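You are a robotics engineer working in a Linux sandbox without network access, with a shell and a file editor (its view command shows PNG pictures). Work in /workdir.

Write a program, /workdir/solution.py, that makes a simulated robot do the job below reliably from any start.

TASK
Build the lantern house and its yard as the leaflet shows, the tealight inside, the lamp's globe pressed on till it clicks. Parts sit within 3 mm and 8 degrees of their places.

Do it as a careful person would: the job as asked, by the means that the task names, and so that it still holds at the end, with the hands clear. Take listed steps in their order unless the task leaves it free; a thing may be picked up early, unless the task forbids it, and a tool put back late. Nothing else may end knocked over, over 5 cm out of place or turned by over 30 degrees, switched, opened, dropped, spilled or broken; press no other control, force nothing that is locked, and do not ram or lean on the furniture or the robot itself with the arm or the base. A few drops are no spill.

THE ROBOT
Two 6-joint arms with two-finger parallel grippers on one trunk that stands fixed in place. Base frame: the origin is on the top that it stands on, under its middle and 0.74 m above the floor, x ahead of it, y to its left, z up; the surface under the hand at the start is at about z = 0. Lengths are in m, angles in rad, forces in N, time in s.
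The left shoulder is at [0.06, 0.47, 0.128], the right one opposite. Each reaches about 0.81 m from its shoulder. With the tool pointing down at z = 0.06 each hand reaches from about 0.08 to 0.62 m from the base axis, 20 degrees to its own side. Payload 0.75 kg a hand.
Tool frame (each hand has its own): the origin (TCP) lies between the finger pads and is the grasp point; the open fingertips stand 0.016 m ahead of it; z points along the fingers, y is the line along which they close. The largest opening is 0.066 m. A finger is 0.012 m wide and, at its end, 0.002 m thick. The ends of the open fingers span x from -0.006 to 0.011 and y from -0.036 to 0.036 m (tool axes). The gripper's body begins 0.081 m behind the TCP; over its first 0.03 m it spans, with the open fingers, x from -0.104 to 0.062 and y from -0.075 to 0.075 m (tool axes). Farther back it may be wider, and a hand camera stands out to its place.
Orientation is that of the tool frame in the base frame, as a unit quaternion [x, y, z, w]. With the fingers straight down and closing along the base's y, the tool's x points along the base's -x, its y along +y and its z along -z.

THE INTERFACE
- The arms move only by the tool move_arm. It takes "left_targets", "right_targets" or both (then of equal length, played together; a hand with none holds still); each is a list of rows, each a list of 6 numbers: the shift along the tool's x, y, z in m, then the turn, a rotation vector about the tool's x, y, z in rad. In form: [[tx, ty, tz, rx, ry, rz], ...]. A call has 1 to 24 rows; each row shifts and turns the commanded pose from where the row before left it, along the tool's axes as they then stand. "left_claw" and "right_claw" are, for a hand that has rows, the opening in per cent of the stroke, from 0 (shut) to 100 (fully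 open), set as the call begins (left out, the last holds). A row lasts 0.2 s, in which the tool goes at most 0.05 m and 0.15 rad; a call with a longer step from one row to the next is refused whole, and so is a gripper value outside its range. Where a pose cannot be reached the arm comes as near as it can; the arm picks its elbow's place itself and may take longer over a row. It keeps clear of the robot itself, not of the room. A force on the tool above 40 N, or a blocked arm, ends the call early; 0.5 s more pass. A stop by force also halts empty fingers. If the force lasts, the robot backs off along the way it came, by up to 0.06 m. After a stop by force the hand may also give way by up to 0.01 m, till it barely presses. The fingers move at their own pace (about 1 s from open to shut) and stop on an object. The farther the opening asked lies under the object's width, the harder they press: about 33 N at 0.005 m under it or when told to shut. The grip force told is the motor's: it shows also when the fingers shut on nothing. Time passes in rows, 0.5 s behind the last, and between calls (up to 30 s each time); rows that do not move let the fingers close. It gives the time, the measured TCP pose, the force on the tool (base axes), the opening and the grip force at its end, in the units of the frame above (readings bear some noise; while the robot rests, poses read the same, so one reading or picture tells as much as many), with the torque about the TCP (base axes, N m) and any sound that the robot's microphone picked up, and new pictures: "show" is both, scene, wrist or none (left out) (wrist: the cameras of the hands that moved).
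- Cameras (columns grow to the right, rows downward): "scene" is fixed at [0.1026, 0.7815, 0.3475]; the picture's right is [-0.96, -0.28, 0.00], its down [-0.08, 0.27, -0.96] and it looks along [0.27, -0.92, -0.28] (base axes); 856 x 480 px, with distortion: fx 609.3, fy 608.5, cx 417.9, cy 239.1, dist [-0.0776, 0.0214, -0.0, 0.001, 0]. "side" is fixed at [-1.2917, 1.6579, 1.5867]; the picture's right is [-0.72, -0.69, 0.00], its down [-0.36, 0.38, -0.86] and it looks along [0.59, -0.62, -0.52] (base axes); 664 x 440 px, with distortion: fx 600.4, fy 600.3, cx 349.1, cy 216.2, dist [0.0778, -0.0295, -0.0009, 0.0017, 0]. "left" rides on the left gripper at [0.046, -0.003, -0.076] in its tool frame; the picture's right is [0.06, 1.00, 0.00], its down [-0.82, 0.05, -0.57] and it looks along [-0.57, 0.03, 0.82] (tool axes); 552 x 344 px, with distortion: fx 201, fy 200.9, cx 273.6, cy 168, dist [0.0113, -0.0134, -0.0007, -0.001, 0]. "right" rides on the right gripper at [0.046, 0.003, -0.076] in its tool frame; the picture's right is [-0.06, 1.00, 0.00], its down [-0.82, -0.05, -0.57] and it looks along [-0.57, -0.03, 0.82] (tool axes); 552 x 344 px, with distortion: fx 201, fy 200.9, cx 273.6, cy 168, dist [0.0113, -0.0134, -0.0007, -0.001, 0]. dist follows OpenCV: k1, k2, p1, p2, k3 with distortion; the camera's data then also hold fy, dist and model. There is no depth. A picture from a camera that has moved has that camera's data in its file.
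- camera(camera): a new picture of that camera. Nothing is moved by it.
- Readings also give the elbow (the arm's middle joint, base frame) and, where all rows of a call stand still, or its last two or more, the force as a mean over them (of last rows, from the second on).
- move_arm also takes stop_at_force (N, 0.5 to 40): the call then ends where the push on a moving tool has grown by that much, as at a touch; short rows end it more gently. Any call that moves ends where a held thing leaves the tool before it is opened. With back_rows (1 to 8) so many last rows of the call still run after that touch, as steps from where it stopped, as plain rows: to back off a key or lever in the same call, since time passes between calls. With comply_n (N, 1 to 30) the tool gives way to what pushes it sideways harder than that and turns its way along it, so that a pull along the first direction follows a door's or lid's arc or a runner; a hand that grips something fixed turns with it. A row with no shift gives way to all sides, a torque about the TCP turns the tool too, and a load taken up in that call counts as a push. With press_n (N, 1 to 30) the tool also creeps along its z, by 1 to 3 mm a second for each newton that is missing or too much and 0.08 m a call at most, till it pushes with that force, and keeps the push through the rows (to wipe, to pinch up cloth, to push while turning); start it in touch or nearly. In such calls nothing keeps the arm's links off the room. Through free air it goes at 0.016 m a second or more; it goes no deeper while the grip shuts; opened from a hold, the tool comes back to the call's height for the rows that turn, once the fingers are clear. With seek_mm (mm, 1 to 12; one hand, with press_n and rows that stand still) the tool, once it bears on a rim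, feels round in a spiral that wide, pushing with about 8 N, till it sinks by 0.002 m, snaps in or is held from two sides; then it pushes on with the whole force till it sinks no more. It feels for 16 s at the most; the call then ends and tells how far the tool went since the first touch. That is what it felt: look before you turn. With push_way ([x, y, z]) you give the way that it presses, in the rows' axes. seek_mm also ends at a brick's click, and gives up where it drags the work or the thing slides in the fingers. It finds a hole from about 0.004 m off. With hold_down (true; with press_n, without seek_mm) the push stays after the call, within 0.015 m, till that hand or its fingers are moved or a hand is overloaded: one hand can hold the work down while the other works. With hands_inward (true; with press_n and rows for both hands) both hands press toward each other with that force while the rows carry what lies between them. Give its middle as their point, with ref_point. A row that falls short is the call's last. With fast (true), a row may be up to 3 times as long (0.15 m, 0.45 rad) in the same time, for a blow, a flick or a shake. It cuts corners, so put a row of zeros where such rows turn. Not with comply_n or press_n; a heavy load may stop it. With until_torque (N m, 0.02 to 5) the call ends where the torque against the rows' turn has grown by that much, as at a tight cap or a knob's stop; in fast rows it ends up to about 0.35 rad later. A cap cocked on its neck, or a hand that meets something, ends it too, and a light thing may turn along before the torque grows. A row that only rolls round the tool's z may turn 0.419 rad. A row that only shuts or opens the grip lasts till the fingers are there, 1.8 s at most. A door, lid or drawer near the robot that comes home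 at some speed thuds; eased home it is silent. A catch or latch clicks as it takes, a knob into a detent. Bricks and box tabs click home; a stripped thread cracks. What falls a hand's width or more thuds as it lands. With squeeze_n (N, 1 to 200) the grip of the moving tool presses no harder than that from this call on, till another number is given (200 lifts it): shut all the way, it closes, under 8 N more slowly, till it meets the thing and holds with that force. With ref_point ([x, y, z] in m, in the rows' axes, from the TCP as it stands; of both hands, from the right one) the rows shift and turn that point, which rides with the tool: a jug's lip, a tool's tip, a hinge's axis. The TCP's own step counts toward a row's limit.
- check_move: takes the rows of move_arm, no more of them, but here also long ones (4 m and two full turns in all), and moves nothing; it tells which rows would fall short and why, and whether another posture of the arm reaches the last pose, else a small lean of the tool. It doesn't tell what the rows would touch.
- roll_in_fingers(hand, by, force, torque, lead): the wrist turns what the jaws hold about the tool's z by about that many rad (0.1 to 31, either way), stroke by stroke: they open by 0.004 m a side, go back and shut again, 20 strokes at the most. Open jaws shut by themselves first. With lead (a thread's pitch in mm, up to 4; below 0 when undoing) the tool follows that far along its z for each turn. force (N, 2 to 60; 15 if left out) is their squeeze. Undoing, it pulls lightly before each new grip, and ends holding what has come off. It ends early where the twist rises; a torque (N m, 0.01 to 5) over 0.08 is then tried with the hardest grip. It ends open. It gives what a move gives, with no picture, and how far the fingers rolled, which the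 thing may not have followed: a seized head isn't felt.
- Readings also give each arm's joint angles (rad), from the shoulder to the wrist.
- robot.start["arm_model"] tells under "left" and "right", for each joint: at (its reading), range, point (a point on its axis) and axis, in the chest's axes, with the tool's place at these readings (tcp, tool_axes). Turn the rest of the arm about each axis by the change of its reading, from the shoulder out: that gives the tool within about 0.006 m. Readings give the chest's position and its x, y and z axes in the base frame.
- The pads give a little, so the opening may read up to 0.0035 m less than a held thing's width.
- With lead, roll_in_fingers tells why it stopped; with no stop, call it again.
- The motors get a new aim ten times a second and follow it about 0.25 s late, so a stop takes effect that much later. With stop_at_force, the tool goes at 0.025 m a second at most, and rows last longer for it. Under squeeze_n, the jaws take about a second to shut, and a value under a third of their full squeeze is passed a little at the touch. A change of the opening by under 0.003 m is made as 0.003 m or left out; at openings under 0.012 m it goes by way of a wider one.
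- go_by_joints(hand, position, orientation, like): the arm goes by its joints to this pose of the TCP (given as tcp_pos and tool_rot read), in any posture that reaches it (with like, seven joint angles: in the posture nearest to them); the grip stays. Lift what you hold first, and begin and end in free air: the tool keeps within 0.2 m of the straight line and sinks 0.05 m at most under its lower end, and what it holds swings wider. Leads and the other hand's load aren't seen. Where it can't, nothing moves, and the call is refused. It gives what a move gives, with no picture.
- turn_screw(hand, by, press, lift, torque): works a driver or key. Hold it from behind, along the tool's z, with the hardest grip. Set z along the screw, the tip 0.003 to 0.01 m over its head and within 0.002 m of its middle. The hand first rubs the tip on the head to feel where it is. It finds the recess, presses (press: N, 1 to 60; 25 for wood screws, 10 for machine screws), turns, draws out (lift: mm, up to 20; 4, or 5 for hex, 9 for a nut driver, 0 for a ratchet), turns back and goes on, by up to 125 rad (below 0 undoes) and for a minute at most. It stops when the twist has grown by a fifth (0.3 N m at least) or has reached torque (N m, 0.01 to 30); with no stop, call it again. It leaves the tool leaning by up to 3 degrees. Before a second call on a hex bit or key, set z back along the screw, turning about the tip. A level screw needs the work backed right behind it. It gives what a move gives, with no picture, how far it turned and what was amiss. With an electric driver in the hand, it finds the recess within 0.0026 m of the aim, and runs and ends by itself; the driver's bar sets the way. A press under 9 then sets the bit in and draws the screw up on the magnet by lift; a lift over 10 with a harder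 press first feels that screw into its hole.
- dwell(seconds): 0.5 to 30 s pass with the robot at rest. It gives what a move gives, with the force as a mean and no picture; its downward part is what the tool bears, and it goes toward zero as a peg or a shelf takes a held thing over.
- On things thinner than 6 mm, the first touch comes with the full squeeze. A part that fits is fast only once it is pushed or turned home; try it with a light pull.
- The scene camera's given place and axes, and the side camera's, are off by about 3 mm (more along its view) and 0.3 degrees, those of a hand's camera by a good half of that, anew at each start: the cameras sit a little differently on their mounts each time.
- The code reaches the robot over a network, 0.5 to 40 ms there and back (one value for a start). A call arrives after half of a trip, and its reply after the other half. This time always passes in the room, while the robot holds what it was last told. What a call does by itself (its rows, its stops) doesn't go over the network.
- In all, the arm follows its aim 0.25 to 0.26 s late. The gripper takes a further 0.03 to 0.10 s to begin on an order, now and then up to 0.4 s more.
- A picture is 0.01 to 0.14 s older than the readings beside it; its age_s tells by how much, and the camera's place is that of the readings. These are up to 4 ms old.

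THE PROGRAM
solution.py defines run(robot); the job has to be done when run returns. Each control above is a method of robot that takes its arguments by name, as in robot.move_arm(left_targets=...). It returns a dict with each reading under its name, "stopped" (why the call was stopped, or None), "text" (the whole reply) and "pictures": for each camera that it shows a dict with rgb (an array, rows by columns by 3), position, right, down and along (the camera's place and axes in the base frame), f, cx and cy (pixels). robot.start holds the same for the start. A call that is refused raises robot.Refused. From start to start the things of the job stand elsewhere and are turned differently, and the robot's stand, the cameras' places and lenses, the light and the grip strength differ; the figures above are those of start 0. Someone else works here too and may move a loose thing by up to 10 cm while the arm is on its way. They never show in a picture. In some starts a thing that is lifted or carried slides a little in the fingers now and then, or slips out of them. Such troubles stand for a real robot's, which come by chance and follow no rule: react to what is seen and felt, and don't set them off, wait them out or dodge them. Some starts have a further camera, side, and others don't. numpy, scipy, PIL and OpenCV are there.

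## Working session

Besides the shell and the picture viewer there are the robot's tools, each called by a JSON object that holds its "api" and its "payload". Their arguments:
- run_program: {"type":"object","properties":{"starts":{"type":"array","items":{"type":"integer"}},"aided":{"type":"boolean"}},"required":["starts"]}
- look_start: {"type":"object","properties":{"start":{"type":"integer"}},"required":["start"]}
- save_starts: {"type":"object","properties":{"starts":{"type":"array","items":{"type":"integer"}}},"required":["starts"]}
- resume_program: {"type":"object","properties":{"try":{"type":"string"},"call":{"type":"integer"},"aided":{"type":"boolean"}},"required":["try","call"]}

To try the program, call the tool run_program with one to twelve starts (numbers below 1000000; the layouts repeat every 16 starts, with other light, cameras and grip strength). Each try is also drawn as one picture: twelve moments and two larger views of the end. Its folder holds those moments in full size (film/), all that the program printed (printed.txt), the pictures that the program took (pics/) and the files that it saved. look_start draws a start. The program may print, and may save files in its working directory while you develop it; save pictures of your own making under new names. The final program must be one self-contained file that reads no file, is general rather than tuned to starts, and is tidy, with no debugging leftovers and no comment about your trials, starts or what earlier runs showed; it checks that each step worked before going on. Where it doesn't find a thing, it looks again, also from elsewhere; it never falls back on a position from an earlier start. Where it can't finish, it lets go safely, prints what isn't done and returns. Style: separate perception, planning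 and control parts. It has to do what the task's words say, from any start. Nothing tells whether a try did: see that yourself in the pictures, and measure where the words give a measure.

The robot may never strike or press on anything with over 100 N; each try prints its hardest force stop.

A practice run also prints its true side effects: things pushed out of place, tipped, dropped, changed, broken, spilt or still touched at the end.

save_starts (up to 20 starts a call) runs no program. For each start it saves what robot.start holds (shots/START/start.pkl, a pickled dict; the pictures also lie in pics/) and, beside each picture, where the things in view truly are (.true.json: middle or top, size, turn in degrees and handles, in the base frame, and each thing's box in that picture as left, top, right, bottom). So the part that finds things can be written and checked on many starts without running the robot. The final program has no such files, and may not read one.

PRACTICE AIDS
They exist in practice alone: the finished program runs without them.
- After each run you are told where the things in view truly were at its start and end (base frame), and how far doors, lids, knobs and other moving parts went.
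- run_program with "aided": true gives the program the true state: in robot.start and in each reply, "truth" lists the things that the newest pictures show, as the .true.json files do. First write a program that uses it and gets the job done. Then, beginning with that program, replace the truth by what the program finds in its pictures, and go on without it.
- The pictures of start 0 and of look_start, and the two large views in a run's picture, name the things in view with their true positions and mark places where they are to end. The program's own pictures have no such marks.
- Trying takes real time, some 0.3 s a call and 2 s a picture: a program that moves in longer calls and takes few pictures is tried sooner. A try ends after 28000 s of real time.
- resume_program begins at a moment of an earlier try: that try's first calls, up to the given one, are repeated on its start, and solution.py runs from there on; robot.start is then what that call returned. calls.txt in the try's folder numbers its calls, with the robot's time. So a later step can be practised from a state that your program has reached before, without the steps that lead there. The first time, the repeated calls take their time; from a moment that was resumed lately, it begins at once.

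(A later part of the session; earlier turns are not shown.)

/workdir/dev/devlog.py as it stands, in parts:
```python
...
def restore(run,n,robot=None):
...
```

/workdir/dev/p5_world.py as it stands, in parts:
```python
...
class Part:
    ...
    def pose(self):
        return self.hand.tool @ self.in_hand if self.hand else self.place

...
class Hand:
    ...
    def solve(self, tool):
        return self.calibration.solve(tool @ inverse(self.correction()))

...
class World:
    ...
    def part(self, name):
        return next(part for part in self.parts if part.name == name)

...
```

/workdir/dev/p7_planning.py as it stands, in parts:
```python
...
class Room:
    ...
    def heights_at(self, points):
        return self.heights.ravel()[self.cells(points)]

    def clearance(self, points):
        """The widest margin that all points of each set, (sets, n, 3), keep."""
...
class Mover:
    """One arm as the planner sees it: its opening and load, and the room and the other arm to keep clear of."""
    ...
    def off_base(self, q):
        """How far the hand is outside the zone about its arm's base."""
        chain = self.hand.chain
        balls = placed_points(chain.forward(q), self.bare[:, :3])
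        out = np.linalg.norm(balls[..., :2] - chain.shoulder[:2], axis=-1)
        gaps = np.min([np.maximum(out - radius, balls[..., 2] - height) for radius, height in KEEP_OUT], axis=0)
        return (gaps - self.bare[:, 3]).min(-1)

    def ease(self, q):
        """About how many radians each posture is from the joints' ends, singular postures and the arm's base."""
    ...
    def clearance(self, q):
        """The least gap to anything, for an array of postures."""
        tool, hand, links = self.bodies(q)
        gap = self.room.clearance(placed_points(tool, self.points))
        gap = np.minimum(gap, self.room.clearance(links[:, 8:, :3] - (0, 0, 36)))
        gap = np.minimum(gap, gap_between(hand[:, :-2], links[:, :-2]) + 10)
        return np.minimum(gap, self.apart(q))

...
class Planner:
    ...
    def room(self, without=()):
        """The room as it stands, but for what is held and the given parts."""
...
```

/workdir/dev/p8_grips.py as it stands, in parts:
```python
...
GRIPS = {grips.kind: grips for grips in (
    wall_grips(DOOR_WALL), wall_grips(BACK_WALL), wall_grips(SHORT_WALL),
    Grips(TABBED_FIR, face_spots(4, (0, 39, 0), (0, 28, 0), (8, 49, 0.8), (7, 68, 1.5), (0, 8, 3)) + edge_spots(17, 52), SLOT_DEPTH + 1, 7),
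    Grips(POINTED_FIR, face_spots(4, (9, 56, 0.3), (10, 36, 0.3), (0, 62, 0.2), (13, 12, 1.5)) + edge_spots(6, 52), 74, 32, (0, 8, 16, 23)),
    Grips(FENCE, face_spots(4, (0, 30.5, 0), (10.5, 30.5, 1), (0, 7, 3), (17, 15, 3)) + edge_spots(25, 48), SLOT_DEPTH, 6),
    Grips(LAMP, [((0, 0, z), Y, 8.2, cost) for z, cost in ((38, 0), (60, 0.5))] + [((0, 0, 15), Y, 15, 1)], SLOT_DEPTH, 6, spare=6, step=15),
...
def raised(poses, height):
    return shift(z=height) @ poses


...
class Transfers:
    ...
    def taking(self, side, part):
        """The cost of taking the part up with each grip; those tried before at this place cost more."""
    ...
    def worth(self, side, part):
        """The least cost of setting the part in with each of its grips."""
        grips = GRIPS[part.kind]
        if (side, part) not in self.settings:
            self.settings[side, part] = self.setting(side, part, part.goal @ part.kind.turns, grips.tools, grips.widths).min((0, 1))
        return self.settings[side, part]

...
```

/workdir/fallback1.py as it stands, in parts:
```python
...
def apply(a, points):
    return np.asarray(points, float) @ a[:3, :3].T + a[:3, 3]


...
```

```bash
cd /workdir; cat dev/p9_control.py dev/p10_scout.py; cat dev/devlog.py; cat dev/stub.py; cat nt.sh
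```

```text
from p8_grips import *
#--
# =====================================================================================
# Control: moving an arm with soft, sticking joints
# =====================================================================================

CLAW_PERCENT, CLAW_OPENING = (0, 10, 25, 50, 75, 100), (0, 5.9, 16.1, 33, 49.1, 66)
LAG = np.array([[-3, -28, -8, -4, -8, -4], [2, 14, 6, 4, 4, 4]]) / 1000
STIFFNESS = np.array([200.0, 205.0, 340.0, 45.0, 110.0, 20.0])
RUN_UP = np.array([6, 7, 7, 8, 8, 8]) / 1000


class Arm:
    """Drives one arm. Each joint stops short of its aim by a lag that depends on the way it last turned.

    `meant` is the posture that the arm was last sent to, and `aim` the one commanded for that.
    `bias` is the shift that makes up for what is left of the error at the present place.
    After a stop the arm is `astray`: the pose that the robot commands is not exactly known.
    """

    def __init__(self, robot, world, planner, side):
        self.robot, self.world, self.planner, self.side = robot, world, planner, side
        self.hand, self.reply, self.clicks, self.sag = world.hands[side], robot.start, 0, None
        self.restart()

    def restart(self):
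        self.commanded, self.aim, self.meant = self.hand.reading, self.hand.q, self.hand.q
        self.sense, self.bias, self.astray = np.full(6, 0.5), np.zeros(3), True

    def home(self, posture):
        """Comes to a free posture, always in the same way: the lag there repeats, which tells the commanded pose."""
        for _ in range(1 if self.sag is None else 2):
            self.follow([posture - 0.06])
            self.follow([posture])
            if self.sag is None:
                self.sag = inverse(self.commanded) @ self.hand.reading
            note('home', self.side, vec(to_vector(inverse(self.commanded @ self.sag) @ self.hand.reading)))  #dbg
            self.commanded = self.hand.reading @ inverse(self.sag)
            self.aim = self.hand.chain.solve(self.commanded)
        self.astray = False

    def send(self, aims, opening=None, **options):
        """Leads the aim through these postures, a row each."""
        for chunk in chunks(aims, 24):
            targets = [self.commanded, *self.hand.chain.forward(np.array(chunk))]
            rows = [(to_vector(inverse(a) @ b) / (1000, 1000, 1000, 1, 1, 1)).tolist() for a, b in zip(targets, targets[1:])]
            claw = {} if opening is None else {self.side + "_claw": float(np.interp(opening, CLAW_OPENING, CLAW_PERCENT))}
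            try:
                self.reply = self.robot.move_arm(**{self.side + "_targets": rows}, **claw, **options)
            except self.robot.Refused as refusal:
                self.aim, self.meant = self.hand.chain.solve(self.commanded), self.hand.q
                raise Trouble(f"the {self.side} arm refused a move: {refusal}") from None
            self.commanded, self.aim = targets[-1], chunk[-1]
            self.world.read(self.reply)
            self.clicks += any(sound in str(self.reply.get("heard")) for sound in ("snap", "click"))
            note(*extra(self.reply))  #dbg
            if self.reply["stopped"] or "as far as the arm can" in self.reply["text"]:
                self.restart()
                raise Trouble(f"the {self.side} arm was stopped: {self.reply['stopped'] or 'out of reach'}")
            for part in self.world.parts:
                if part.hand and not part.hand.holds(part):
                    raise Trouble(f"the {part.name} slipped out of the fingers")

    def rows(self, corners, step):
        """Postures through the corners, evenly spaced but slower at both ends."""
        corners = np.array(corners)
        fine = np.concatenate([np.linspace(a, b, 30, endpoint=False) for a, b in zip(corners, corners[1:])] + [corners[-1:]])
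        tools = self.hand.chain.forward(fine)
        moves = np.linalg.inv(tools[:-1]) @ tools[1:]
        lengths = np.maximum(np.linalg.norm(moves[:, :3, 3], axis=1) / step,
                             Rotation.from_matrix(moves[:, :3, :3]).magnitude() / min(0.135, step / 150))
        run = np.r_[0, np.cumsum(lengths + 1e-9)]
        shares = [1.0] if run[-1] < 0.3 else [0.5, *[1.0] * max(0, int(np.ceil(run[-1] - 1.2))), 0.5, 0.2]
        marks = np.cumsum(shares) / np.sum(shares) * run[-1]
        return np.array([np.interp(marks, run, joint) for joint in fine.T]).T

    def lead(self):
        """By how much the aim has to lead the joints."""
        lag = LAG.copy()
        lag[0, 1] = 0.006 - 0.0038 * self.hand.chain.loads(self.meant)[1]
        return lag[0] + self.sense * (lag[1] - lag[0])

    def aims(self, postures, step):
        """The aims that lead the joints through postures in straight lines."""
        corners = [self.aim]
        for goal in postures:
            start, self.meant = self.meant, goal
            self.sense = np.clip(self.sense + (goal - start) / 0.004, 0, 1)
            corners += [start + 0.1 * (goal - start) + self.lead(), goal + self.lead()]
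        self.aim = corners[-1]
        return self.rows(corners, step)

    def follow(self, postures, step=38.0, **options):
        self.send(self.aims(postures, step), **options)

    def go(self, posture, opening=None):
        """Takes a clear route to a posture, if there is one."""
        widest = max(self.hand.opening, opening or 0)
        route = self.planner.mover(self.side, widest).route(self.hand.q, posture, self.planner.rng)
        if route is not None:
            self.bias = np.zeros(3)
            self.follow(route, opening=opening)
        return route is not None

    def line(self, tool, step=20.0, **options):
        """Moves the tool in a straight line."""
        here = self.hand.calibration.tool(self.meant) @ self.hand.correction()
        move = to_vector(inverse(here) @ pose(self.bias) @ tool)
        count = 1 + int(np.linalg.norm(move * (1, 1, 1, 200, 200, 200)) / 25)
        self.follow(self.hand.solve(np.array([here @ from_vector(move * k / count) for k in range(1, count + 1)])), step, **options)

    def miss(self, tool, point=PINCH):
        """How far a point that rides with the tool is from where this pose has it."""
        return apply(self.hand.tool, point) - apply(tool, point)

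    def approach(self, tool, tolerance, point=PINCH, way=-Z, rounds=6):
        """Comes to a pose along one way, over and over, till it gets there within the tolerance.

        Every joint takes a run-up, always from the same side, so that its lag repeats.
        """
        start, goal = self.hand.solve(np.array([pose(-8 * way) @ tool, tool]))
        run_up = np.copysign(np.maximum(np.abs(goal - start), RUN_UP), goal - start)
        if way[2] < -0.7:
            run_up[1] = max(goal[1] - start[1], 0.016)
        for count in range(rounds):
            goal = self.hand.solve(pose(self.bias) @ tool)
            back = self.aims([goal - run_up], 20)
            self.send(np.concatenate([back, back[-1:], self.aims([goal], 12)]))
            miss = self.miss(tool, point)
            note("miss", miss)  #dbg
            along = miss @ way
            if np.hypot(np.linalg.norm(miss - along * way), 0.4 * along) < tolerance * (1 + 0.15 * count):
                break
            self.bias = np.clip(self.bias - (0.7 if count else 1.0) * miss, -8, 8)

    def wiggle(self, tool, shifts):
        """Shakes the tool about a pose."""
        tools = np.array([pose(self.bias + offset) @ tool for offset in (*shifts, 0)])
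        self.send(np.concatenate([self.aims([q], 4) for q in self.hand.solve(tools)]))

    def push(self, force):
        """Leads the aim on by as much as makes the tool push with this force, where it is blocked."""
        tool, points, axes = self.hand.calibration.links(self.meant)
        torques = np.cross(apply(tool, PINCH) - points, force) / 1000
        self.send(self.rows([self.aim, self.meant + self.lead() + np.sum(torques * axes, 1) / STIFFNESS], 8))

    def grip(self, opening):
        self.send([self.aim] * 3, opening)

    def look(self):
        self.send([self.aim], show="wrist")
        view = self.world.view(self.side, self.reply["pictures"][self.side])
        keep(view, self.world, self.side)  #dbg
        return view
from p9_control import *
#--
# =====================================================================================
# Control: the two arms together, and looking about with their cameras
# =====================================================================================

PARKED = {"left": np.array([-0.55, 0, 1.25, 0, 1.6, 0]), "right": np.array([0.55, 0, 1.25, 0, 1.6, 0])}
OVERVIEWS = (("left", (-60, 250, 30), (-1, 0, 1.5), 170), ("left", (-20, 80, 30), (-1, 1, 1), 170),
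             ("left", (-230, 60, 10), Z, 270), ("left", (-240, -30, 10), (0, 0.7, 1), 240),
             ("right", (-60, -250, 30), (-1, 0, 1.5), 170), ("right", (-20, -40, 30), (-1, -1, 1), 170),
             ("right", (-260, -110, 10), Z, 270), ("right", (-200, -330, 10), Z, 270))
INSPECTIONS = (("left", (-10, 50, 70), (-1, 1, 0.9), 200), ("right", (0, -50, 70), (-1, -1, 0.9), 200))
# How far a resting part may have slid, spun, risen and tilted since it was measured
NUDGED, SEATED, LEANING = (1.5, 3, 0.4, 2), (0.5, 1, 2, 1.2), (0.7, 2, 0.4, 2)


def from_way(way):
    """A viewpoint's cost, for seeing a thing from one direction."""
    return lambda ways, distances: distances / 200 + np.linalg.norm(ways - unit(way), axis=1)


def askance(way):
    """A viewpoint's cost, for seeing a thing from another direction than this, and not too low."""
    return lambda ways, distances: distances / 150 + 2 * np.abs(ways @ way - 0.4) + np.abs(ways[:, 2] - 0.6)


class Crew:
    """The two arms, which keep out of each other's way."""

    def __init__(self, robot, world, planner):
        self.world, self.planner = world, planner
        self.arms = {side: Arm(robot, world, planner, side) for side in SIDES}

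    def parked(self, side):
        """Takes an arm out of the way if it has a clear route, and tells whether it is."""
        return np.abs(self.arms[side].meant - PARKED[side]).max() < 0.05 or self.arms[side].go(PARKED[side])

    def park(self, side):
        """Takes an arm out of the way; the other one goes first if it has to."""
        if not (self.parked(side) or self.parked(opposite(side)) and self.parked(side)):
            raise Trouble(f"no clear way back for the {side} arm")

    def home(self):
        """Finds the commanded poses anew after a stop, which may have changed those of both arms."""
        if any(arm.astray for arm in self.arms.values()):
            for side in SIDES:
                self.arms[side].astray = True
                self.park(side)
            for side in SIDES:
                self.arms[side].home(PARKED[side])

    def go(self, side, posture, opening=None):
        """Sends an arm to a posture, with the other one out of the way."""
        self.park(opposite(side))
        if not (self.arms[side].go(posture, opening) or self.parked(side) and self.arms[side].go(posture, opening)):
            raise Trouble(f"no clear way for the {side} arm")

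    def observe(self, side, targets, cost, nearest=110.0, beside=()):
        """A view of some points from a good place, or None. The other arm may yet take the postures given."""
        mover, other = self.planner.mover(side), self.planner.mover(opposite(side))
        mover.other = np.concatenate([mover.other, *(balls for q in beside for balls in other.bodies(q)[1:])])
        for posture in islice(self.planner.viewpoints(mover, targets, cost, nearest), 4):
            if self.arms[side].go(posture):
                return self.arms[side].look()
        return None

    def heard_click(self):
        return any(arm.clicks for arm in self.arms.values())

    def side_of(self, point):
        """The hand that is best placed to look at a point: a free one, else the nearer."""
        busy = [part.hand.side for part in self.world.parts if part.hand]
        return opposite(busy[0]) if busy else SIDES[int(point[1] < self.world.trunk[1, 3])]


class Scout:
    """Finds parts and measures them."""

    def __init__(self, world, planner, crew):
        self.world, self.planner, self.crew = world, planner, crew

    def find(self, views, part, guess=None):
        """Looks for a part in these views and tells whether it is there."""
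        fit = find_part(views, part, self.planner.room([part]), self.planner.rng, guess)
        note('find', part.name, fit and (fit.merit, fit.match, fit.count, apply(fit.pose, part.kind.middle), fit.pose[:3, 2]))  #dbg
        if fit:
            part.place = fit.pose
        return bool(fit)

    def overview(self, side, target, way, nearest):
        self.crew.park(opposite(side))
        return self.crew.observe(side, target, from_way(way), nearest)

    def survey(self):
        """Looks over the whole table, which calibrates the arms, and finds the loose parts, the biggest first."""
        views = [view for view in (self.overview(*entry) for entry in OVERVIEWS) if view]
        for part in sorted((part for part in self.world.parts if part.place is None), key=lambda part: -part.kind.radius):
            fits = []
            for view in views:
                view.others.update({p.name: (p.kind.shape, p.place) for p in self.world.parts if p.place is not None})
                if view.eye[0] < -100 and not any(fit.match > 0.75 and fit.merit > 2 for fit in fits):
                    fits += filter(None, [find_part([view], part, self.planner.room([part]), self.planner.rng)])
            if fits:
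                part.place = max(fits, key=lambda fit: fit.merit).pose
            elif part.kind is ROOF:
                self.locate(part)
                part.measured = False
            note('survey', part.name, [(round(f.merit, 2), round(f.match, 2), apply(f.pose, part.kind.middle).round()) for f in fits])  #dbg

    def confirm(self, part):
        """Measures a part in two close views, and tells whether it is about where it is thought to be."""
        views = self.close_views(part)
        part.measured = bool(views) and self.find(views, part, part.place)
        return part.measured

    def search(self, part, looks=14):
        """Looks for a lost part, first about where it was last seen, then where it has not looked yet."""
        spots = np.mgrid[tuple(slice(low, high, 25) for low, high in SEARCH_AREA.T)].reshape(2, -1).T
        spots = np.c_[spots, self.planner.room().heights_at(spots) + 8]
        chance = np.where(spots[:, 0] < -100, 0.06, 0.03) * (spots[:, 2] < 100)
        if part.last_seen is not None:
            chance *= 1 + 25 * np.exp(-np.sum((spots - part.last_seen)[:, :2] ** 2, axis=1) / 150 ** 2)
        nearness = np.exp(-np.sum((spots[:, None, :2] - spots[:, :2]) ** 2, axis=2) / 70 ** 2)
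        for _ in range(looks):
            best = (nearness @ chance * (spots[:, 2] < 40)).argmax()
            way = Z + 0.3 * self.planner.rng.normal(size=3) * (1, 1, 0)
            view = self.overview(self.crew.side_of(spots[best]), spots[best] + 10 * Z, way, 220)
            chance *= 1 - 0.6 * nearness[best]
            if view:
                chance[view.shows(spots, 380)] *= 0.15
                if self.find([view], part) and self.confirm(part):
                    return True
                part.place = None
        return False

    def close_views(self, part):
        side, nearest = self.crew.side_of(part.middle), 105 + part.kind.radius
        self.crew.park(opposite(side))
        first = self.crew.observe(side, part.middle, from_way(Z), nearest)
        way = unit(first.eye - part.middle) if first else Z
        return list(filter(None, [first, self.crew.observe(side, part.middle, askance(way), nearest)]))

    def locate(self, part):
        """Makes sure that a resting part's pose is known well enough to plan a grip."""
        if part.measured or part.place is not None and self.confirm(part):
            return
        believed = part.place
        part.lose()
        if not self.search(part):
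            part.place = believed
            raise Trouble(f"the {part.name} was not found")

    def refit(self, part, views, spread, sure=LEAST_MATCH):
        """Measures a resting part anew, and tells whether the views allow that it is there."""
        fit = fit_resting(views, part, part.place, self.planner.room([part]), spread, True)
        if fit.expected >= 20 and fit.match >= sure:
            part.place = fit.pose
            if part.kind is ROOF and peg_lead(views, part, part.place) < -12:
                part.lose(part.place @ turn(Z, 180))
                raise Trouble("the roof's peg is at the other end")
        return fit.expected < 20 or fit.match >= LEAST_MATCH

    def check(self, part, views, spread, sure=LEAST_MATCH):
        """As refit; views that speak against a place call for a closer look, unless that has borne it out."""
        if not self.refit(part, views, spread, sure):
            if part.doubted_at is None or np.linalg.norm(part.middle - part.doubted_at) > 4:
                part.doubted_at, part.measured = part.middle, False
                raise Trouble(f"the {part.name} does not seem to be where it was")

    def refit_held(self, part, views):
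        """Measures how a part sits in the fingers, between which it may have slid and swung."""
        tool = inverse(part.in_hand)
        axes = adjoint(pose(rotation=tool[:3, :3]))
        fits = []
        for spread in (spread_of((3, 0.8, 3), (2, 6, 2)), spread_of((6, 1.2, 6), (3, 18, 3))):
            if not fits or fits[0].match < 0.65:
                fits.append(fit_part(views, part, part.pose, axes @ spread @ axes.T, apply(tool, PINCH), True))
        fit = max(fits, key=Fit.support)
        if fit.match < LEAST_MATCH:
            raise Trouble(f"the {part.name} was not seen in the fingers")
        part.in_hand = inverse(part.hand.tool) @ fit.pose

    def refit_hole(self, part, view):
        """Measures which way the hole of the globe in the fingers points, and tells whether the view shows it."""
        place = fit_part([view], part, part.pose, spread_of(3, 0.1), search=True).pose
        place, shown = turned_to_hole([view], part, place)
        fit = fit_part([view], part, place, spread_of(1, 6))
        note('hole', shown, fit.match, angle_between(fit.pose[:3, 2], part.pose[:3, 2]))  #dbg
        if shown and fit.match > LEAST_MATCH:
            part.in_hand = inverse(part.hand.tool) @ pose(part.pose[:3, 3], fit.pose[:3, :3])
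        return shown and fit.match > LEAST_MATCH

    def inspect(self):
        """Looks over what has been built; a part that is not seen in its place has to be located anew."""
        views = list(filter(None, (self.overview(*entry) for entry in INSPECTIONS)))
        for part in self.world.parts:
            if part.placed and part.kind is not TEALIGHT and views:
                part.measured &= self.refit(part, views, SEATED, np.inf)
import pickle,time,os,numpy as np
class Logged:
    """records every call and reply"""
    def __init__(s,robot):
        s.robot,s.start,s.Refused=robot,robot.start,robot.Refused; s.n=0; s.f=open('log.pkl','wb'); s.t0=time.time(); s.dump('start',{},robot.start); STATE['robot']=s
    def dump(s,name,kw,r): pickle.dump((name,kw,r if name=='start' or r is None else {k:v for k,v in r.items() if k!='pictures'},time.time()-s.t0),s.f); s.f.flush()
    def mark(s,tag,**kw): s.dump('mark',dict(tag=tag,**kw),None)
    def __getattr__(s,name):
        if name.startswith('__'): raise AttributeError(name)
        def call(**kw):
            r=getattr(s.robot,name)(**kw); s.n+=1; s.last=r; s.dump(name,kw,r); return r
        return call
def read_log(run):
    f=open(f'/workdir/runs/{run}/log.pkl','rb')
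    while True:
        try: yield pickle.load(f)
        except EOFError: return
def extra(r): return [l for l in r['text'].split('\n') if l and not l.startswith(('t:','left_','right_','chest','left joints','right joints','stops so far'))]
def vec(v): return np.round(np.r_[v[:3],np.degrees(v[3:])],2).tolist()
STATE=dict(n=0,t0=time.time(),robot=None)
np.set_printoptions(suppress=True,precision=2,linewidth=200)
def note(*a):
    if a:
        r=STATE['robot']
        with open('notes.txt','a') as f: print('[%d]'%(r.n if r else 0),*[('%.2f'%x if isinstance(x,float) else x) for x in a],file=f)
def keep(view,w,side):
    pic=view.picture; import copy; p=copy.copy(pic); p.rgb=pic.rgb.astype(np.uint8); p.light=None
    pickle.dump((p,view.frame,{q.name:q.pose for q in w.parts},{k:(h.tool,h.opening) for k,h in w.hands.items()},side),open('w%03d.pkl'%STATE['n'],'wb'))
    note('view',STATE['n'],side,'m %.2f n %d'%(view.match,view.count),vec(view.moved)); STATE['n']+=1
def _singles():
    import p5_world
    return {k:v for k,v in vars(p5_world).items() if isinstance(v,p5_world.Kind)}
def checkpoint(b,tag):
    S={id(v):k for k,v in _singles().items()}; r=STATE['robot']; S[id(r)]='robot'
    class P(pickle.Pickler):
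        def persistent_id(s,o): return S.get(id(o))
    b.planner.rooms={}; rep={s:a.reply for s,a in b.crew.arms.items()}
    for a in b.crew.arms.values(): a.reply={k:v for k,v in a.reply.items() if k!='pictures'}
    with open('c%04d.pkl'%r.n,'wb') as f: P(f).dump(b)
    note('=====',tag,'%.0fs'%(time.time()-r.t0))
def restore(run,n,robot=None):
    S=_singles(); S['robot']=robot
    class U(pickle.Unpickler):
        def persistent_load(s,k): return S[k]
    if robot is not None: robot.n=n
    b=U(open('/workdir/runs/%s/c%04d.pkl'%(run,n),'rb')).load()
    import p11_job as J
    p=J.Planner(b.world); b.planner.ground=p.ground; b.planner.rooms={}
    b.handler=J.Handler(b.world,b.planner,b.crew,b.scout)
    for q in b.world.parts:
        if not hasattr(q,'doubted_at'):
            q.doubted_at=None; q.measured=q.measured or q.placed
        if not hasattr(q,'tried'): q.tried=[]
        q.wanted=next(r.wanted for r in J.leaflet() if r.name==q.name)
    for a in b.crew.arms.values():
        if not hasattr(a,'sag'): a.sag=None; a.astray=True
    return b
"""stub.py 'run:n:from:to' ... writes a solution.py that resumes from these checkpoints (chosen by the hands' pose)"""
import sys
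open('/workdir/solution.py','w').write('''import sys; sys.path.insert(0,'/workdir/dev')
from p11_job import *
CASES=%r
def run(robot):
    robot=Logged(robot)
    for run,n,a,z in CASES:
        b=restore(run,int(n),robot)
        if all(np.abs(read_pose(robot.start,s)-b.world.hands[s].reading).max()<0.6 for s in SIDES): break
    else: raise SystemExit('no case')
    exec(open('/workdir/dev/hook.py').read())
    b.work_through(b.world.parts[int(a):int(z)])
    if int(z)>=18:
        b.persist(2,b.scout.inspect); print('missing',[p.name for p in b.world.parts if not b.done(p)])
''' % [a.split(':') for a in sys.argv[1:]])
#!/bin/bash
# nt.sh run from to [pattern to drop]
awk -v a=${2:-0} -v b=${3:-99999} '{n=substr($1,2,length($1)-2)+0; if(n>=a&&n<=b) print}' /workdir/runs/$1*/notes.txt | sed 's/np.float64//g; s/array//g; s/ sd \[.*//; s/\(\.[0-9][0-9]\)[0-9]\+/\1/g; s/  */ /g' | grep -vE "${4:-zzzz}" | cut -c1-200
```

```bash
cd /workdir; ls runs/031_start18 | tr '\n' ' '; ./nt.sh 031_start18 60 110 'view|miss' | head -50; cat dev/p2_models.py | sed -n 1,127p | grep -n -i -E "globe|FIXT|MAT|base|cloth"
```

```text
c0023.pkl c0054.pkl c0079.pkl c0085.pkl c0095.pkl c0105.pkl c0115.pkl c0125.pkl c0135.pkl c0145.pkl calls.txt film film.png log.pkl notes.txt pics printed.txt solution.py w000.pkl w001.pkl w002.pkl w003.pkl w004.pkl w005.pkl w006.pkl w007.pkl w008.pkl w009.pkl w010.pkl w011.pkl w012.pkl w013.pkl w014.pkl w015.pkl w016.pkl w017.pkl w018.pkl w019.pkl w020.pkl w021.pkl w022.pkl w023.pkl w024.pkl w025.pkl [62] closed lamp post 7.30 8.20
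[68] fit lamp post m 0.98 n 55 [-0.83, 0.08, -0.33, 0.3, 1.15, 0.01]
[72] lower 21.00 [0.67 0.62 1.13]
[73] lower 13.00 [0.57 0.81 1.25]
[75] fit lamp post m 1.00 n 32 [0.63, 0.2, 0.54, -0.75, -1.06, 0.07]
[75] set lamp post 0 [0.25, -0.23, 0.82, -0.52, -0.91, -0.0]
[79] fit lamp post m 0.94 n 122 [0.21, -0.14, 0.08, -0.09, 0.19, -0.03]
[79] RESULT lamp post [0.21 0.08 0.21]
[79] ===== globe 581s
[84] darkness 10.56 11.02
[84] darkness 10.89 11.75
[84] fit globe m 0.76 n 100 [0.13, -0.03, 0.2, -0.2, -0.09, 0.33]
[84] fit globe m 0.75 n 97 [0.85, -0.73, 0.57, -0.6, 0.76, 0.06]
[84] find globe ((1.19), 0.76, 100, ([-231.48, -408.19, 9.13]), ([-0.28, -0.85, 0.44]))
[84] plan globe right 15.04 direct 15.04 [0. 0. 0.] [-0.48 -0.84 -0.26]
[85] stopped in row 18 (right hand): the arm was blocked (arm near the robot's body); the commanded pose is now the measured one
[85] TROUBLE the right arm was stopped: stopped in row 18 (right hand): the arm was blocked (arm near the robot's body); the commanded pose is now the measured one 
[85] ===== trouble 616s
[88] home left [-1.9, 0.45, 5.38, 0.16, 0.57, 0.05]
[90] home left [-0.11, 0.72, -0.28, 0.22, -0.06, -0.03]
[92] home right [-3.02, 1.18, 0.58, 0.28, 0.09, -0.41]
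[94] home right [0.14, 0.58, 0.48, -0.03, 0.11, 0.0]
[94] plan globe right 17.94 direct 17.94 [0. 0. 0.] [-0.48 -0.84 -0.26]
[95] right hand out of reach, approached as far as the arm can: row 12 (row 12: the arm would meet the robot's body; short by 0.00 m and 0.01 rad)
[95] TROUBLE the right arm was stopped: out of reach 
[95] ===== trouble 637s
[98] home left [0.18, -1.52, 0.58, -0.16, 0.18, 0.25]
[100] home left [0.67, 0.86, -0.83, -0.01, -0.1, 0.11]
[102] home right [1.73, 3.01, -1.33, 0.57, -0.07, -0.34]
[104] home right [0.47, -0.46, 0.17, 0.26, -0.05, 0.07]
[104] plan globe right 20.94 direct 20.94 [0. 0. 0.] [-0.48 -0.84 -0.26]
[105] right hand out of reach, approached as far as the arm can: row 12 (row 12: the arm would meet the robot's body; short by 0.00 m and 0.01 rad)
[105] TROUBLE the right arm was stopped: out of reach 
[105] ===== trouble 658s
[108] home left [-0.52, 0.06, 0.58, -0.12, 0.15, -0.24]
[110] home left [-0.31, 0.18, 0.62, 0.19, -0.17, -0.03]
4:# The kit. Its frame lies on the table under the base plate's middle, x away from the path.
7:MAT_TOP, HOLDER_TOP, PLATE_TOP = 9.0, 21.0, 25.0
8:MAT_EXTENT = ((-223.0, 107.0), (-400.0, 400.0))
13:GLOBE_RADIUS, GLOBE_FLAT = 10.5, 8.4
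48:def globe_solids():
49:    slope = np.linspace(-np.arcsin(GLOBE_FLAT / GLOBE_RADIUS), np.pi / 2, 11)
50:    profile = [(0, -1), (2.9, -1), (2.9, -GLOBE_FLAT), *zip(GLOBE_RADIUS * np.cos(slope), GLOBE_RADIUS * np.sin(slope))]
51:    return [lathe(profile, ["socket"] * 2 + ["globe"] * 12)]
75:    solids = [prism(outline, MAT_TOP - PLATE_TOP, 0, "snow", "rim"), patch(arc(*LAMP_HOLE, 3.25), 0, "hole"),
93:    return ([block(*size, MAT_TOP, HOLDER_TOP, "wood", "shade") for size in sizes]
94:            + [block(*size, MAT_TOP, 15.5, "wood", "shade") for size in cleats])
97:FIXTURES = {
99:    "mat": Shape([block(-58, 0, 329.5, 799.3, 0, MAT_TOP, "mat", "edge")], 3),
125:ARM_BASE = Shape([prism(arc(0, 0, 107, 22.5, 382.5, 8), -128, -108, "arm"),
```

```bash
cd /workdir; cat dev/p5_world.py
```

```text
from p4_kinematics import *
#--
# =====================================================================================
# Perception: what is known about the hands and the parts
# =====================================================================================

SIDES = ("left", "right")
EYE = np.eye(4)
PLATE_PLAY = spread_of((0.6, 0.6, 0.1), (0.04, 0.04, 0.25))


class Kind:
    """A kind of part: its shape, which stands on its origin, and the turns that leave it looking the same."""

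    def __init__(self, solids, turns=2):
        self.shape, self.flat, self.round = Shape(solids, 1.0), turns == 2, turns > 2
        self.turns = np.array([turn(Z, 360 * k / turns) for k in range(turns)])
        self.box = np.array([self.shape.boxes[:, 0].min(0) + 0.1, self.shape.boxes[:, 1].max(0) - 0.1])
        self.middle, self.radius = self.box.mean(0), np.linalg.norm(self.box[1] - self.box[0]) / 2
        points, self.foot = self.shape.points, self.box[0] * Z
        self.points = points[np.unique(np.round(points / 4), axis=0, return_index=True)[1]]
        corners = np.concatenate([solid.quads.reshape(-1, 3) for solid in solids])
        corners = corners[np.unique(np.round(corners, 1), axis=0, return_index=True)[1]]
        self.rim = np.concatenate([corners[ConvexHull(corners).vertices], self.points[::1 + len(self.points) // 150]])
        self.top = 1e3 - min(self.shape.cast(np.array([x, 0, 1e3]), -Z[None] + 1e-9)[0][0] for x in (0, 4.2))
        self.skin = None

    def nearest(self, place, like):
        """Of the poses that look the same as this one, that which is nearest to another."""
        r = (inverse(place) @ like)[:3, :3]
        angle = np.degrees(np.arctan2(r[1, 0] - r[0, 1], r[0, 0] + r[1, 1]))
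        step = 360 / len(self.turns)
        return place @ turn(Z, angle if self.round else step * np.round(angle / step))


ROUND = 24
TEALIGHT = Kind(tealight_solids(), ROUND)
DOOR_WALL = Kind(wall_solids(73, ()))
BACK_WALL = Kind(wall_solids(73, (-14, 14)))
SHORT_WALL = Kind(wall_solids(57, (0,)))
TABBED_FIR = Kind(tabbed_fir_solids())
POINTED_FIR = Kind(pointed_fir_solids())
FENCE = Kind(fence_solids())
LAMP = Kind(lamp_solids(), ROUND)
GLOBE = Kind(globe_solids(), ROUND)
ROOF = Kind(roof_solids(), 1)
CHIMNEY = Kind(chimney_solids(), ROUND)
BARE_ROOF, PEG = Shape(roof_solids()[:-1]), Shape(roof_solids()[-1:], 0.7)


class Part:
    """One part: where the leaflet wants it, on which other part it sits, and where it is, if that is known."""

    def __init__(self, name, kind, wanted, place=None, seat=None, after=()):
        self.name, self.kind, self.wanted, self.place, self.seat = name, kind, wanted, place, seat
        self.after = [*after, seat] if seat else after
        self.hand, self.in_hand, self.width = None, None, None
        self.last_seen, self.doubted_at, self.tried = None, None, []
        self.measured, self.placed = place is not None, False

    @property
    def pose(self):
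        return self.hand.tool @ self.in_hand if self.hand else self.place

    @property
    def middle(self):
        return self.last_seen if self.pose is None else apply(self.pose, self.kind.middle)

    @property
    def goal(self):
        """Its place on the part that bears it, as that one really stands."""
        if not (self.seat and self.seat.placed):
            return self.wanted
        return self.seat.kind.nearest(self.seat.place, self.seat.wanted) @ inverse(self.seat.wanted) @ self.wanted

    def offset(self):
        """Its shift and turn from its goal."""
        return to_vector(inverse(self.kind.nearest(self.goal, self.pose)) @ self.pose)

    def beyond(self, place):
        """How far its foot is from where this pose has it."""
        return apply(self.pose, self.kind.foot) - apply(place, self.kind.foot)

    def error(self):
        """How many millimetres it is beside and above its place in the leaflet, and how many degrees off."""
        off = to_vector(inverse(self.wanted) @ self.kind.nearest(self.pose, self.wanted))
        return np.array([np.hypot(*off[:2]), abs(off[2]), np.degrees(np.linalg.norm(off[3:]))])

    def lose(self, guess=None):
        self.last_seen = self.middle
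        self.hand, self.place, self.measured, self.placed = None, guess, False, False


def leaflet():
    """The parts in the order in which they go in, with their places in the kit's holders."""
    def at(x, y, z, yaw=90):
        return shift(x, y, z) @ turn(Z, yaw)

    sunk = PLATE_TOP - SLOT_DEPTH
    tealight = Part("tealight", TEALIGHT, at(HOUSE_X, 0, PLATE_TOP))
    walls = [Part(f"wall {i + 1}", kind, at(HOUSE_X + x, y, PLATE_TOP, yaw), at(-158 + 68 * i, 320, MAT_TOP), after=[tealight])
             for i, (kind, x, y, yaw) in enumerate(((DOOR_WALL, -32, 0, 90), (BACK_WALL, 32, 0, 90),
                                                    (SHORT_WALL, 0, -40, 0), (SHORT_WALL, 0, 40, 0)))]
    tabbed = [Part(f"tabbed fir half {i + 1}", TABBED_FIR, at(x, y, sunk - 1), at(-88 + 68 * i, -215, MAT_TOP))
              for i, (x, y) in enumerate(FIR_SLOTS)]
    pointed = [Part(f"pointed fir half {i + 1}", POINTED_FIR, at(x, y, PLATE_TOP, 0), at(-88 + 68 * i, -320, MAT_TOP), tabbed[i])
               for i, (x, y) in enumerate(FIR_SLOTS)]
    fences = [Part(f"fence {i + 1}", FENCE, at(x, y, sunk, yaw), at(-22 - 68 * i, 210, HOLDER_TOP - SLOT_DEPTH))
              for i, (x, y, yaw) in enumerate(FENCE_SLOTS)]
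    lamp = Part("lamp post", LAMP, at(*LAMP_HOLE, sunk), at(-168, -260, HOLDER_TOP - SLOT_DEPTH))
    globe = Part("globe", GLOBE, lamp.wanted @ shift(z=74.7 + GLOBE_FLAT), seat=lamp)
    roof = Part("roof", ROOF, at(HOUSE_X, 0, PLATE_TOP + WALL_HEIGHT - 7, -90), after=walls)
    chimney = Part("chimney", CHIMNEY, roof.wanted @ shift(34, 0, 53.2), seat=roof)
    return [tealight, *walls, *tabbed, *pointed, *fences, lamp, globe, roof, chimney]


def opposite(side):
    return SIDES[side == "left"]


def read_pose(reply, side):
    return pose(np.array(reply[side + "_tcp_pos"]) * 1000, Rotation.from_quat(reply[side + "_tool_rot"]).as_matrix())


def finger_scene(prefix, tool, opening):
    return {f"{prefix} {name} {side}": (shapes[side], tool @ shift(y=side * opening / 2))
            for name, shapes in (("finger", FINGERS), ("knuckle", KNUCKLES)) for side in (1, -1)}


def link_pose(start, end, across):
    along = unit(end - start)
    return pose(start, np.c_[np.cross(across, along), across, along])


class Hand:
    """What is known about one arm."""

    def __init__(self, start, side, base):
        self.side, self.chain = side, Chain(start, side)
        self.read(start)
        picture = Picture(start["pictures"][side])
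        told = inverse(picture.told) @ self.reading
        fit = Fit([(picture, finger_scene("own", told, self.opening), told)], ["own finger 1", "own finger -1"],
                  spread_of(2, 0.2), blind=("arm",)).search().refine()
        self.calibration = Calibration(self.chain, base, inverse(told @ fit.motion))
        self.seen_at, self.residue = self.q, EYE

    def read(self, reply):
        self.reading = read_pose(reply, self.side)
        self.q = self.chain.solve(self.reading, 0)
        self.opening = reply[self.side + "_grip_width"] * 1000
        self.force = np.array(reply[self.side + "_wrist_force"], float)

    def holds(self, part):
        return self.opening > 0.5 * part.width

    def correction(self):
        """What the last picture showed beyond the calibration; it holds near that posture."""
        return from_vector(to_vector(self.residue) * np.exp(-np.sum((self.q - self.seen_at) ** 2) / 0.3))

    @property
    def tool(self):
        return self.calibration.tool(self.q) @ self.correction()

    def solve(self, tool):
        return self.calibration.solve(tool @ inverse(self.correction()))

    def scene(self):
        _, points, axes = self.calibration.links(self.q)
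        tool = self.tool
        return {**finger_scene(self.side, tool, self.opening), self.side + " hand": (HAND_BODY, tool),
                self.side + " base": (ARM_BASE, pose(points[1])),
                self.side + " upper arm": (LINK, link_pose(points[1], points[2], axes[1])),
                self.side + " forearm": (LINK, link_pose(points[2], points[4], axes[1]))}


class View:
    """A picture, and the pose of the kit's frame in its camera's."""

    def __init__(self, picture, frame, scene):
        self.picture, self.frame, self.others = picture, frame, scene

    def scene(self, **changes):
        return {name: (shape, self.frame @ place) for name, (shape, place) in {**self.others, **changes}.items()}

    @property
    def eye(self):
        return inverse(self.frame)[:3, 3]

    def shows(self, points, reach):
        """Which of these points lie in the picture, within reach and behind nothing that is known."""
        seen = apply(self.frame, points)
        shown = self.picture.holds(seen, 12) & (np.linalg.norm(seen, axis=1) < reach)
        shown[shown] = cast(self.scene(), seen[shown, :2] / seen[shown, 2:])[0] > seen[shown, 2]
        return shown


class World:
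    """The kit, the parts and the hands, in the kit's frame."""

    def __init__(self, start):
        self.parts = leaflet()
        self.hands, self.trunk = {}, None
        picture = Picture(start["pictures"]["scene"])
        self.scene_frame = inverse(picture.told) @ shift(400)
        for tries, blurs, spread in ((6000, (6, 4, 2.5, 1.5), spread_of((60, 60, 3), (0.4, 0.4, 4))),
                                     (1500, (3, 1.5, 1), spread_of(6, 0.7))):
            view = View(picture, self.scene_frame, self.scene())
            fit = Fit([(picture, view.scene(), view.frame)], list(view.others), spread).search(tries, blurs).refine()
            self.scene_frame = view.frame @ fit.motion
        self.match = fit.match
        base = inverse(self.scene_frame) @ inverse(picture.told)
        self.trunk = shift(*base[:2, 3]) @ turn(Z, np.degrees(np.arctan2(base[1, 0], base[0, 0])))
        self.hands = {side: Hand(start, side, self.trunk) for side in SIDES}

    def read(self, reply):
        for hand in self.hands.values():
            hand.read(reply)

    def part(self, name):
        return next(part for part in self.parts if part.name == name)

    def scene(self):
        scene = {name: (shape, EYE) for name, shape in FIXTURES.items()}
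        scene.update({part.name: (part.kind.shape, part.pose) for part in self.parts if part.pose is not None})
        for hand in self.hands.values():
            scene.update(hand.scene())
        if self.hands:
            scene["trunk"] = (TRUNK, self.trunk)
        return scene

    def view(self, camera, data):
        """Takes in a picture. A hand's camera finds its own pose from the kit, which calibrates that arm."""
        picture = Picture(data)
        if camera not in self.hands:
            view = View(picture, self.scene_frame, self.scene())
            fit = Fit([(picture, view.scene(), view.frame)], list(FIXTURES), spread_of(1, 0.1)).refine((3, 2))
            view.frame = self.scene_frame = view.frame @ fit.motion
            return view
        hand = self.hands[camera]
        expected, spread = hand.calibration.expect(hand.q)
        view = View(picture, inverse(expected), self.scene())
        carried = [name for name in view.others if name.startswith(camera)]
        carried += [part.name for part in self.parts if part.hand is hand]
        blur = picture.f * np.sqrt(np.trace(spread[3:, 3:]) + np.trace(spread[:3, :3]) / 200 ** 2)
        fit = Fit([(picture, view.scene(), EYE)], list(FIXTURES), 4 * spread)
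        if blur > 1.2:
            rough = Fit(fit.views, [name for name in view.others if name not in carried], 2 * spread)
            fit.motion = rough.search(*((4000, (6, 4, 2.5, 1.5, 1)) if blur > 6 else (600, (2.5, 1.5, 1)))).motion
        fit.refine((5, 3, 2) if blur > 1.2 else (3, 2))
        hand.seen_at, hand.residue = hand.q, EYE
        view.match, view.count, view.moved = fit.match, fit.count, to_vector(fit.motion)  #dbg
        if fit.match > 0.45 and fit.count > 40:
            found = expected @ inverse(fit.motion)
            hand.calibration.learn(hand.q, found, fit.spread)
            # The plate has some play between its cleats, and it is the plate that the parts have to meet.
            play = Fit([(picture, fit.scene(fit.views[0]), inverse(found))], ["plate"], PLATE_PLAY).refine((2.5, 2))
            view.moved = np.r_[to_vector(play.motion)[:2], play.count, 0, 0, to_vector(play.motion)[5]]  #dbg
            found = inverse(play.motion) @ found
            hand.residue = inverse(hand.calibration.tool(hand.q)) @ found @ inverse(hand.calibration.mount)
        view.frame, view.others = inverse(hand.tool @ hand.calibration.mount), self.scene()
        return view


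def fit_part(views, part, place, spread, pivot=None, search=False):
    """Fits a part's pose to some views. The spread is in the part's own axes, about the pivot."""
    centre = place @ pose(part.kind.middle if pivot is None else pivot)
    seen = [(view.picture, view.scene(**{part.name: (part.kind.shape, place)}), view.frame @ centre) for view in views]
    near, wide, far = (Fit(seen, [part.name], spread, gap=2.0) for _ in range(3))
    fits = [wide.refine((4, 2.5, 2))]
    if search and wide.match < 0.85:
        fits += [near.refine((2, 2)), far.search().refine((3, 2))]
    fit = max(fits, key=Fit.support)
    fit.pose = centre @ fit.motion @ inverse(centre) @ place
    note('fit', part.name, 'm', fit.match, 'n', fit.count, vec(to_vector(fit.motion)), 'sd', vec(np.sqrt(np.diag(fit.spread))))  #dbg
    return fit
```

```bash
cd /workdir/dev; cat > t40.py <<'EOF'
from p11_job import *
import p8_grips
b=restore('031_start18',85)
T=b.handler.transfers; part=b.world.part('globe'); part.tried=[]
g=GRIPS[GLOBE]; print(len(g.tools))
print('place',apply(part.place,GLOBE.middle),part.place[:3,2])
tools=part.place@g.tools
sl=np.abs(tools[:,2,1])
for side in SIDES:
    c=T.taking(side,part); w=T.worth(side,part)
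    ok=np.flatnonzero(np.isfinite(c))
    print(side,len(ok),'level',(sl<0.35).sum(), 'down', ((sl<0.35)&(tools[:,2,2]<-0.25)).sum())
    m=Mover(b.world.hands[side],b.planner.room([part]),31)
    for i in ok[np.argsort(c[ok])][:25]:
        q=b.world.hands[side].solve(raised(tools[i],1))[None]
        print(i,'%.1f %.1f'%(c[i],w[i]),'z',tools[i][:3,2],'y',tools[i][:3,1],'ease',m.ease(q),'off',m.off_base(q),'gap',m.clearance(q),q[0])
print(b.world.trunk@pose(b.world.hands['right'].chain.shoulder))
R=b.planner.room([part]); c=apply(part.place,GLOBE.middle)
for dx in range(-40,41,8): print([int(R.heights_at(np.array([c[0]+dx,c[1]+dy,0]))) for dy in range(-40,41,8)])
EOF
python3 t40.py
```

```text
2304
place [-231.48 -408.19    9.13] [-0.28 -0.85  0.44]
left 0 level 576 down 240
right 10 level 576 down 240
2002 11.4 inf z [-0.15 -0.65 -0.75] y [ 0.96 -0.28  0.05] ease [-0.03] off [-12.61] gap [0.] [ 0.83  0.03  2.56 -0.4   1.18  2.96]
1407 11.4 inf z [-0.15 -0.65 -0.75] y [ 0.96 -0.28  0.05] ease [-0.03] off [-12.61] gap [0.] [ 0.83  0.03  2.56 -0.4   1.18  2.96]
255 11.6 inf z [-0.15 -0.65 -0.75] y [ 0.96 -0.28  0.05] ease [-0.03] off [-11.56] gap [1.] [ 0.83  0.03  2.56 -0.4   1.19  2.96]
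850 11.6 inf z [-0.15 -0.65 -0.75] y [ 0.96 -0.28  0.05] ease [-0.03] off [-11.56] gap [1.] [ 0.83  0.03  2.56 -0.4   1.19  2.96]
202 13.2 1.7 z [-0.24 -0.12 -0.96] y [-0.9   0.39  0.18] ease [-0.04] off [-16.58] gap [1.] [ 0.34 -0.25  2.65 -0.08  0.98 -0.81]
807 13.2 1.7 z [-0.24 -0.12 -0.96] y [-0.9   0.39  0.18] ease [-0.04] off [-16.58] gap [1.] [ 0.34 -0.25  2.65 -0.08  0.98 -0.81]
204 14.0 inf z [-0.33 -0.35 -0.88] y [-0.9   0.39  0.18] ease [-0.02] off [-6.96] gap [0.] [ 0.52 -0.07  2.55 -0.2   1.1  -0.57]
805 14.0 inf z [-0.33 -0.35 -0.88] y [-0.9   0.39  0.18] ease [-0.02] off [-6.96] gap [0.] [ 0.52 -0.07  2.55 -0.2   1.1  -0.57]
804 15.0 inf z [-0.33 -0.35 -0.88] y [ 0.9  -0.39 -0.18] ease [-0.03] off [-12.18] gap [0.] [ 0.5  -0.09  2.57 -0.21  1.11  2.55]
205 15.0 inf z [-0.33 -0.35 -0.88] y [ 0.9  -0.39 -0.18] ease [-0.03] off [-12.18] gap [0.] [ 0.5  -0.09  2.57 -0.21  1.11  2.55]
[[   1.      0.      0.   -364.49]
 [  -0.      1.      0.   -441.69]
 [   0.      0.      1.    128.1 ]
 [   0.      0.      0.      1.  ]]
[20, 20, 20, 20, 20, 20, 20, 0, 0, 0, 0]
[0, 0, 0, 0, 0, 0, 0, 0, 0, 0, 0]
[0, 0, 0, 0, 0, 0, 0, 0, 0, 0, 0]
[0, 0, 0, 0, 0, 0, 0, 0, 0, 0, 0]
[0, 0, 0, 0, 0, 0, 0, 0, 0, 0, 0]
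[0, 0, 0, 0, 0, 0, 0, 0, 0, 0, 0]
[0, 0, 0, 0, 0, 0, 0, 0, 0, 0, 0]
[0, 0, 0, 0, 0, 0, 0, 9, 9, 9, 9]
[0, 0, 0, 0, 0, 0, 0, 9, 9, 9, 9]
[0, 0, 0, 0, 0, 0, 0, 9, 9, 9, 9]
[0, 0, 0, 0, 0, 0, 0, 9, 9, 9, 9]
```

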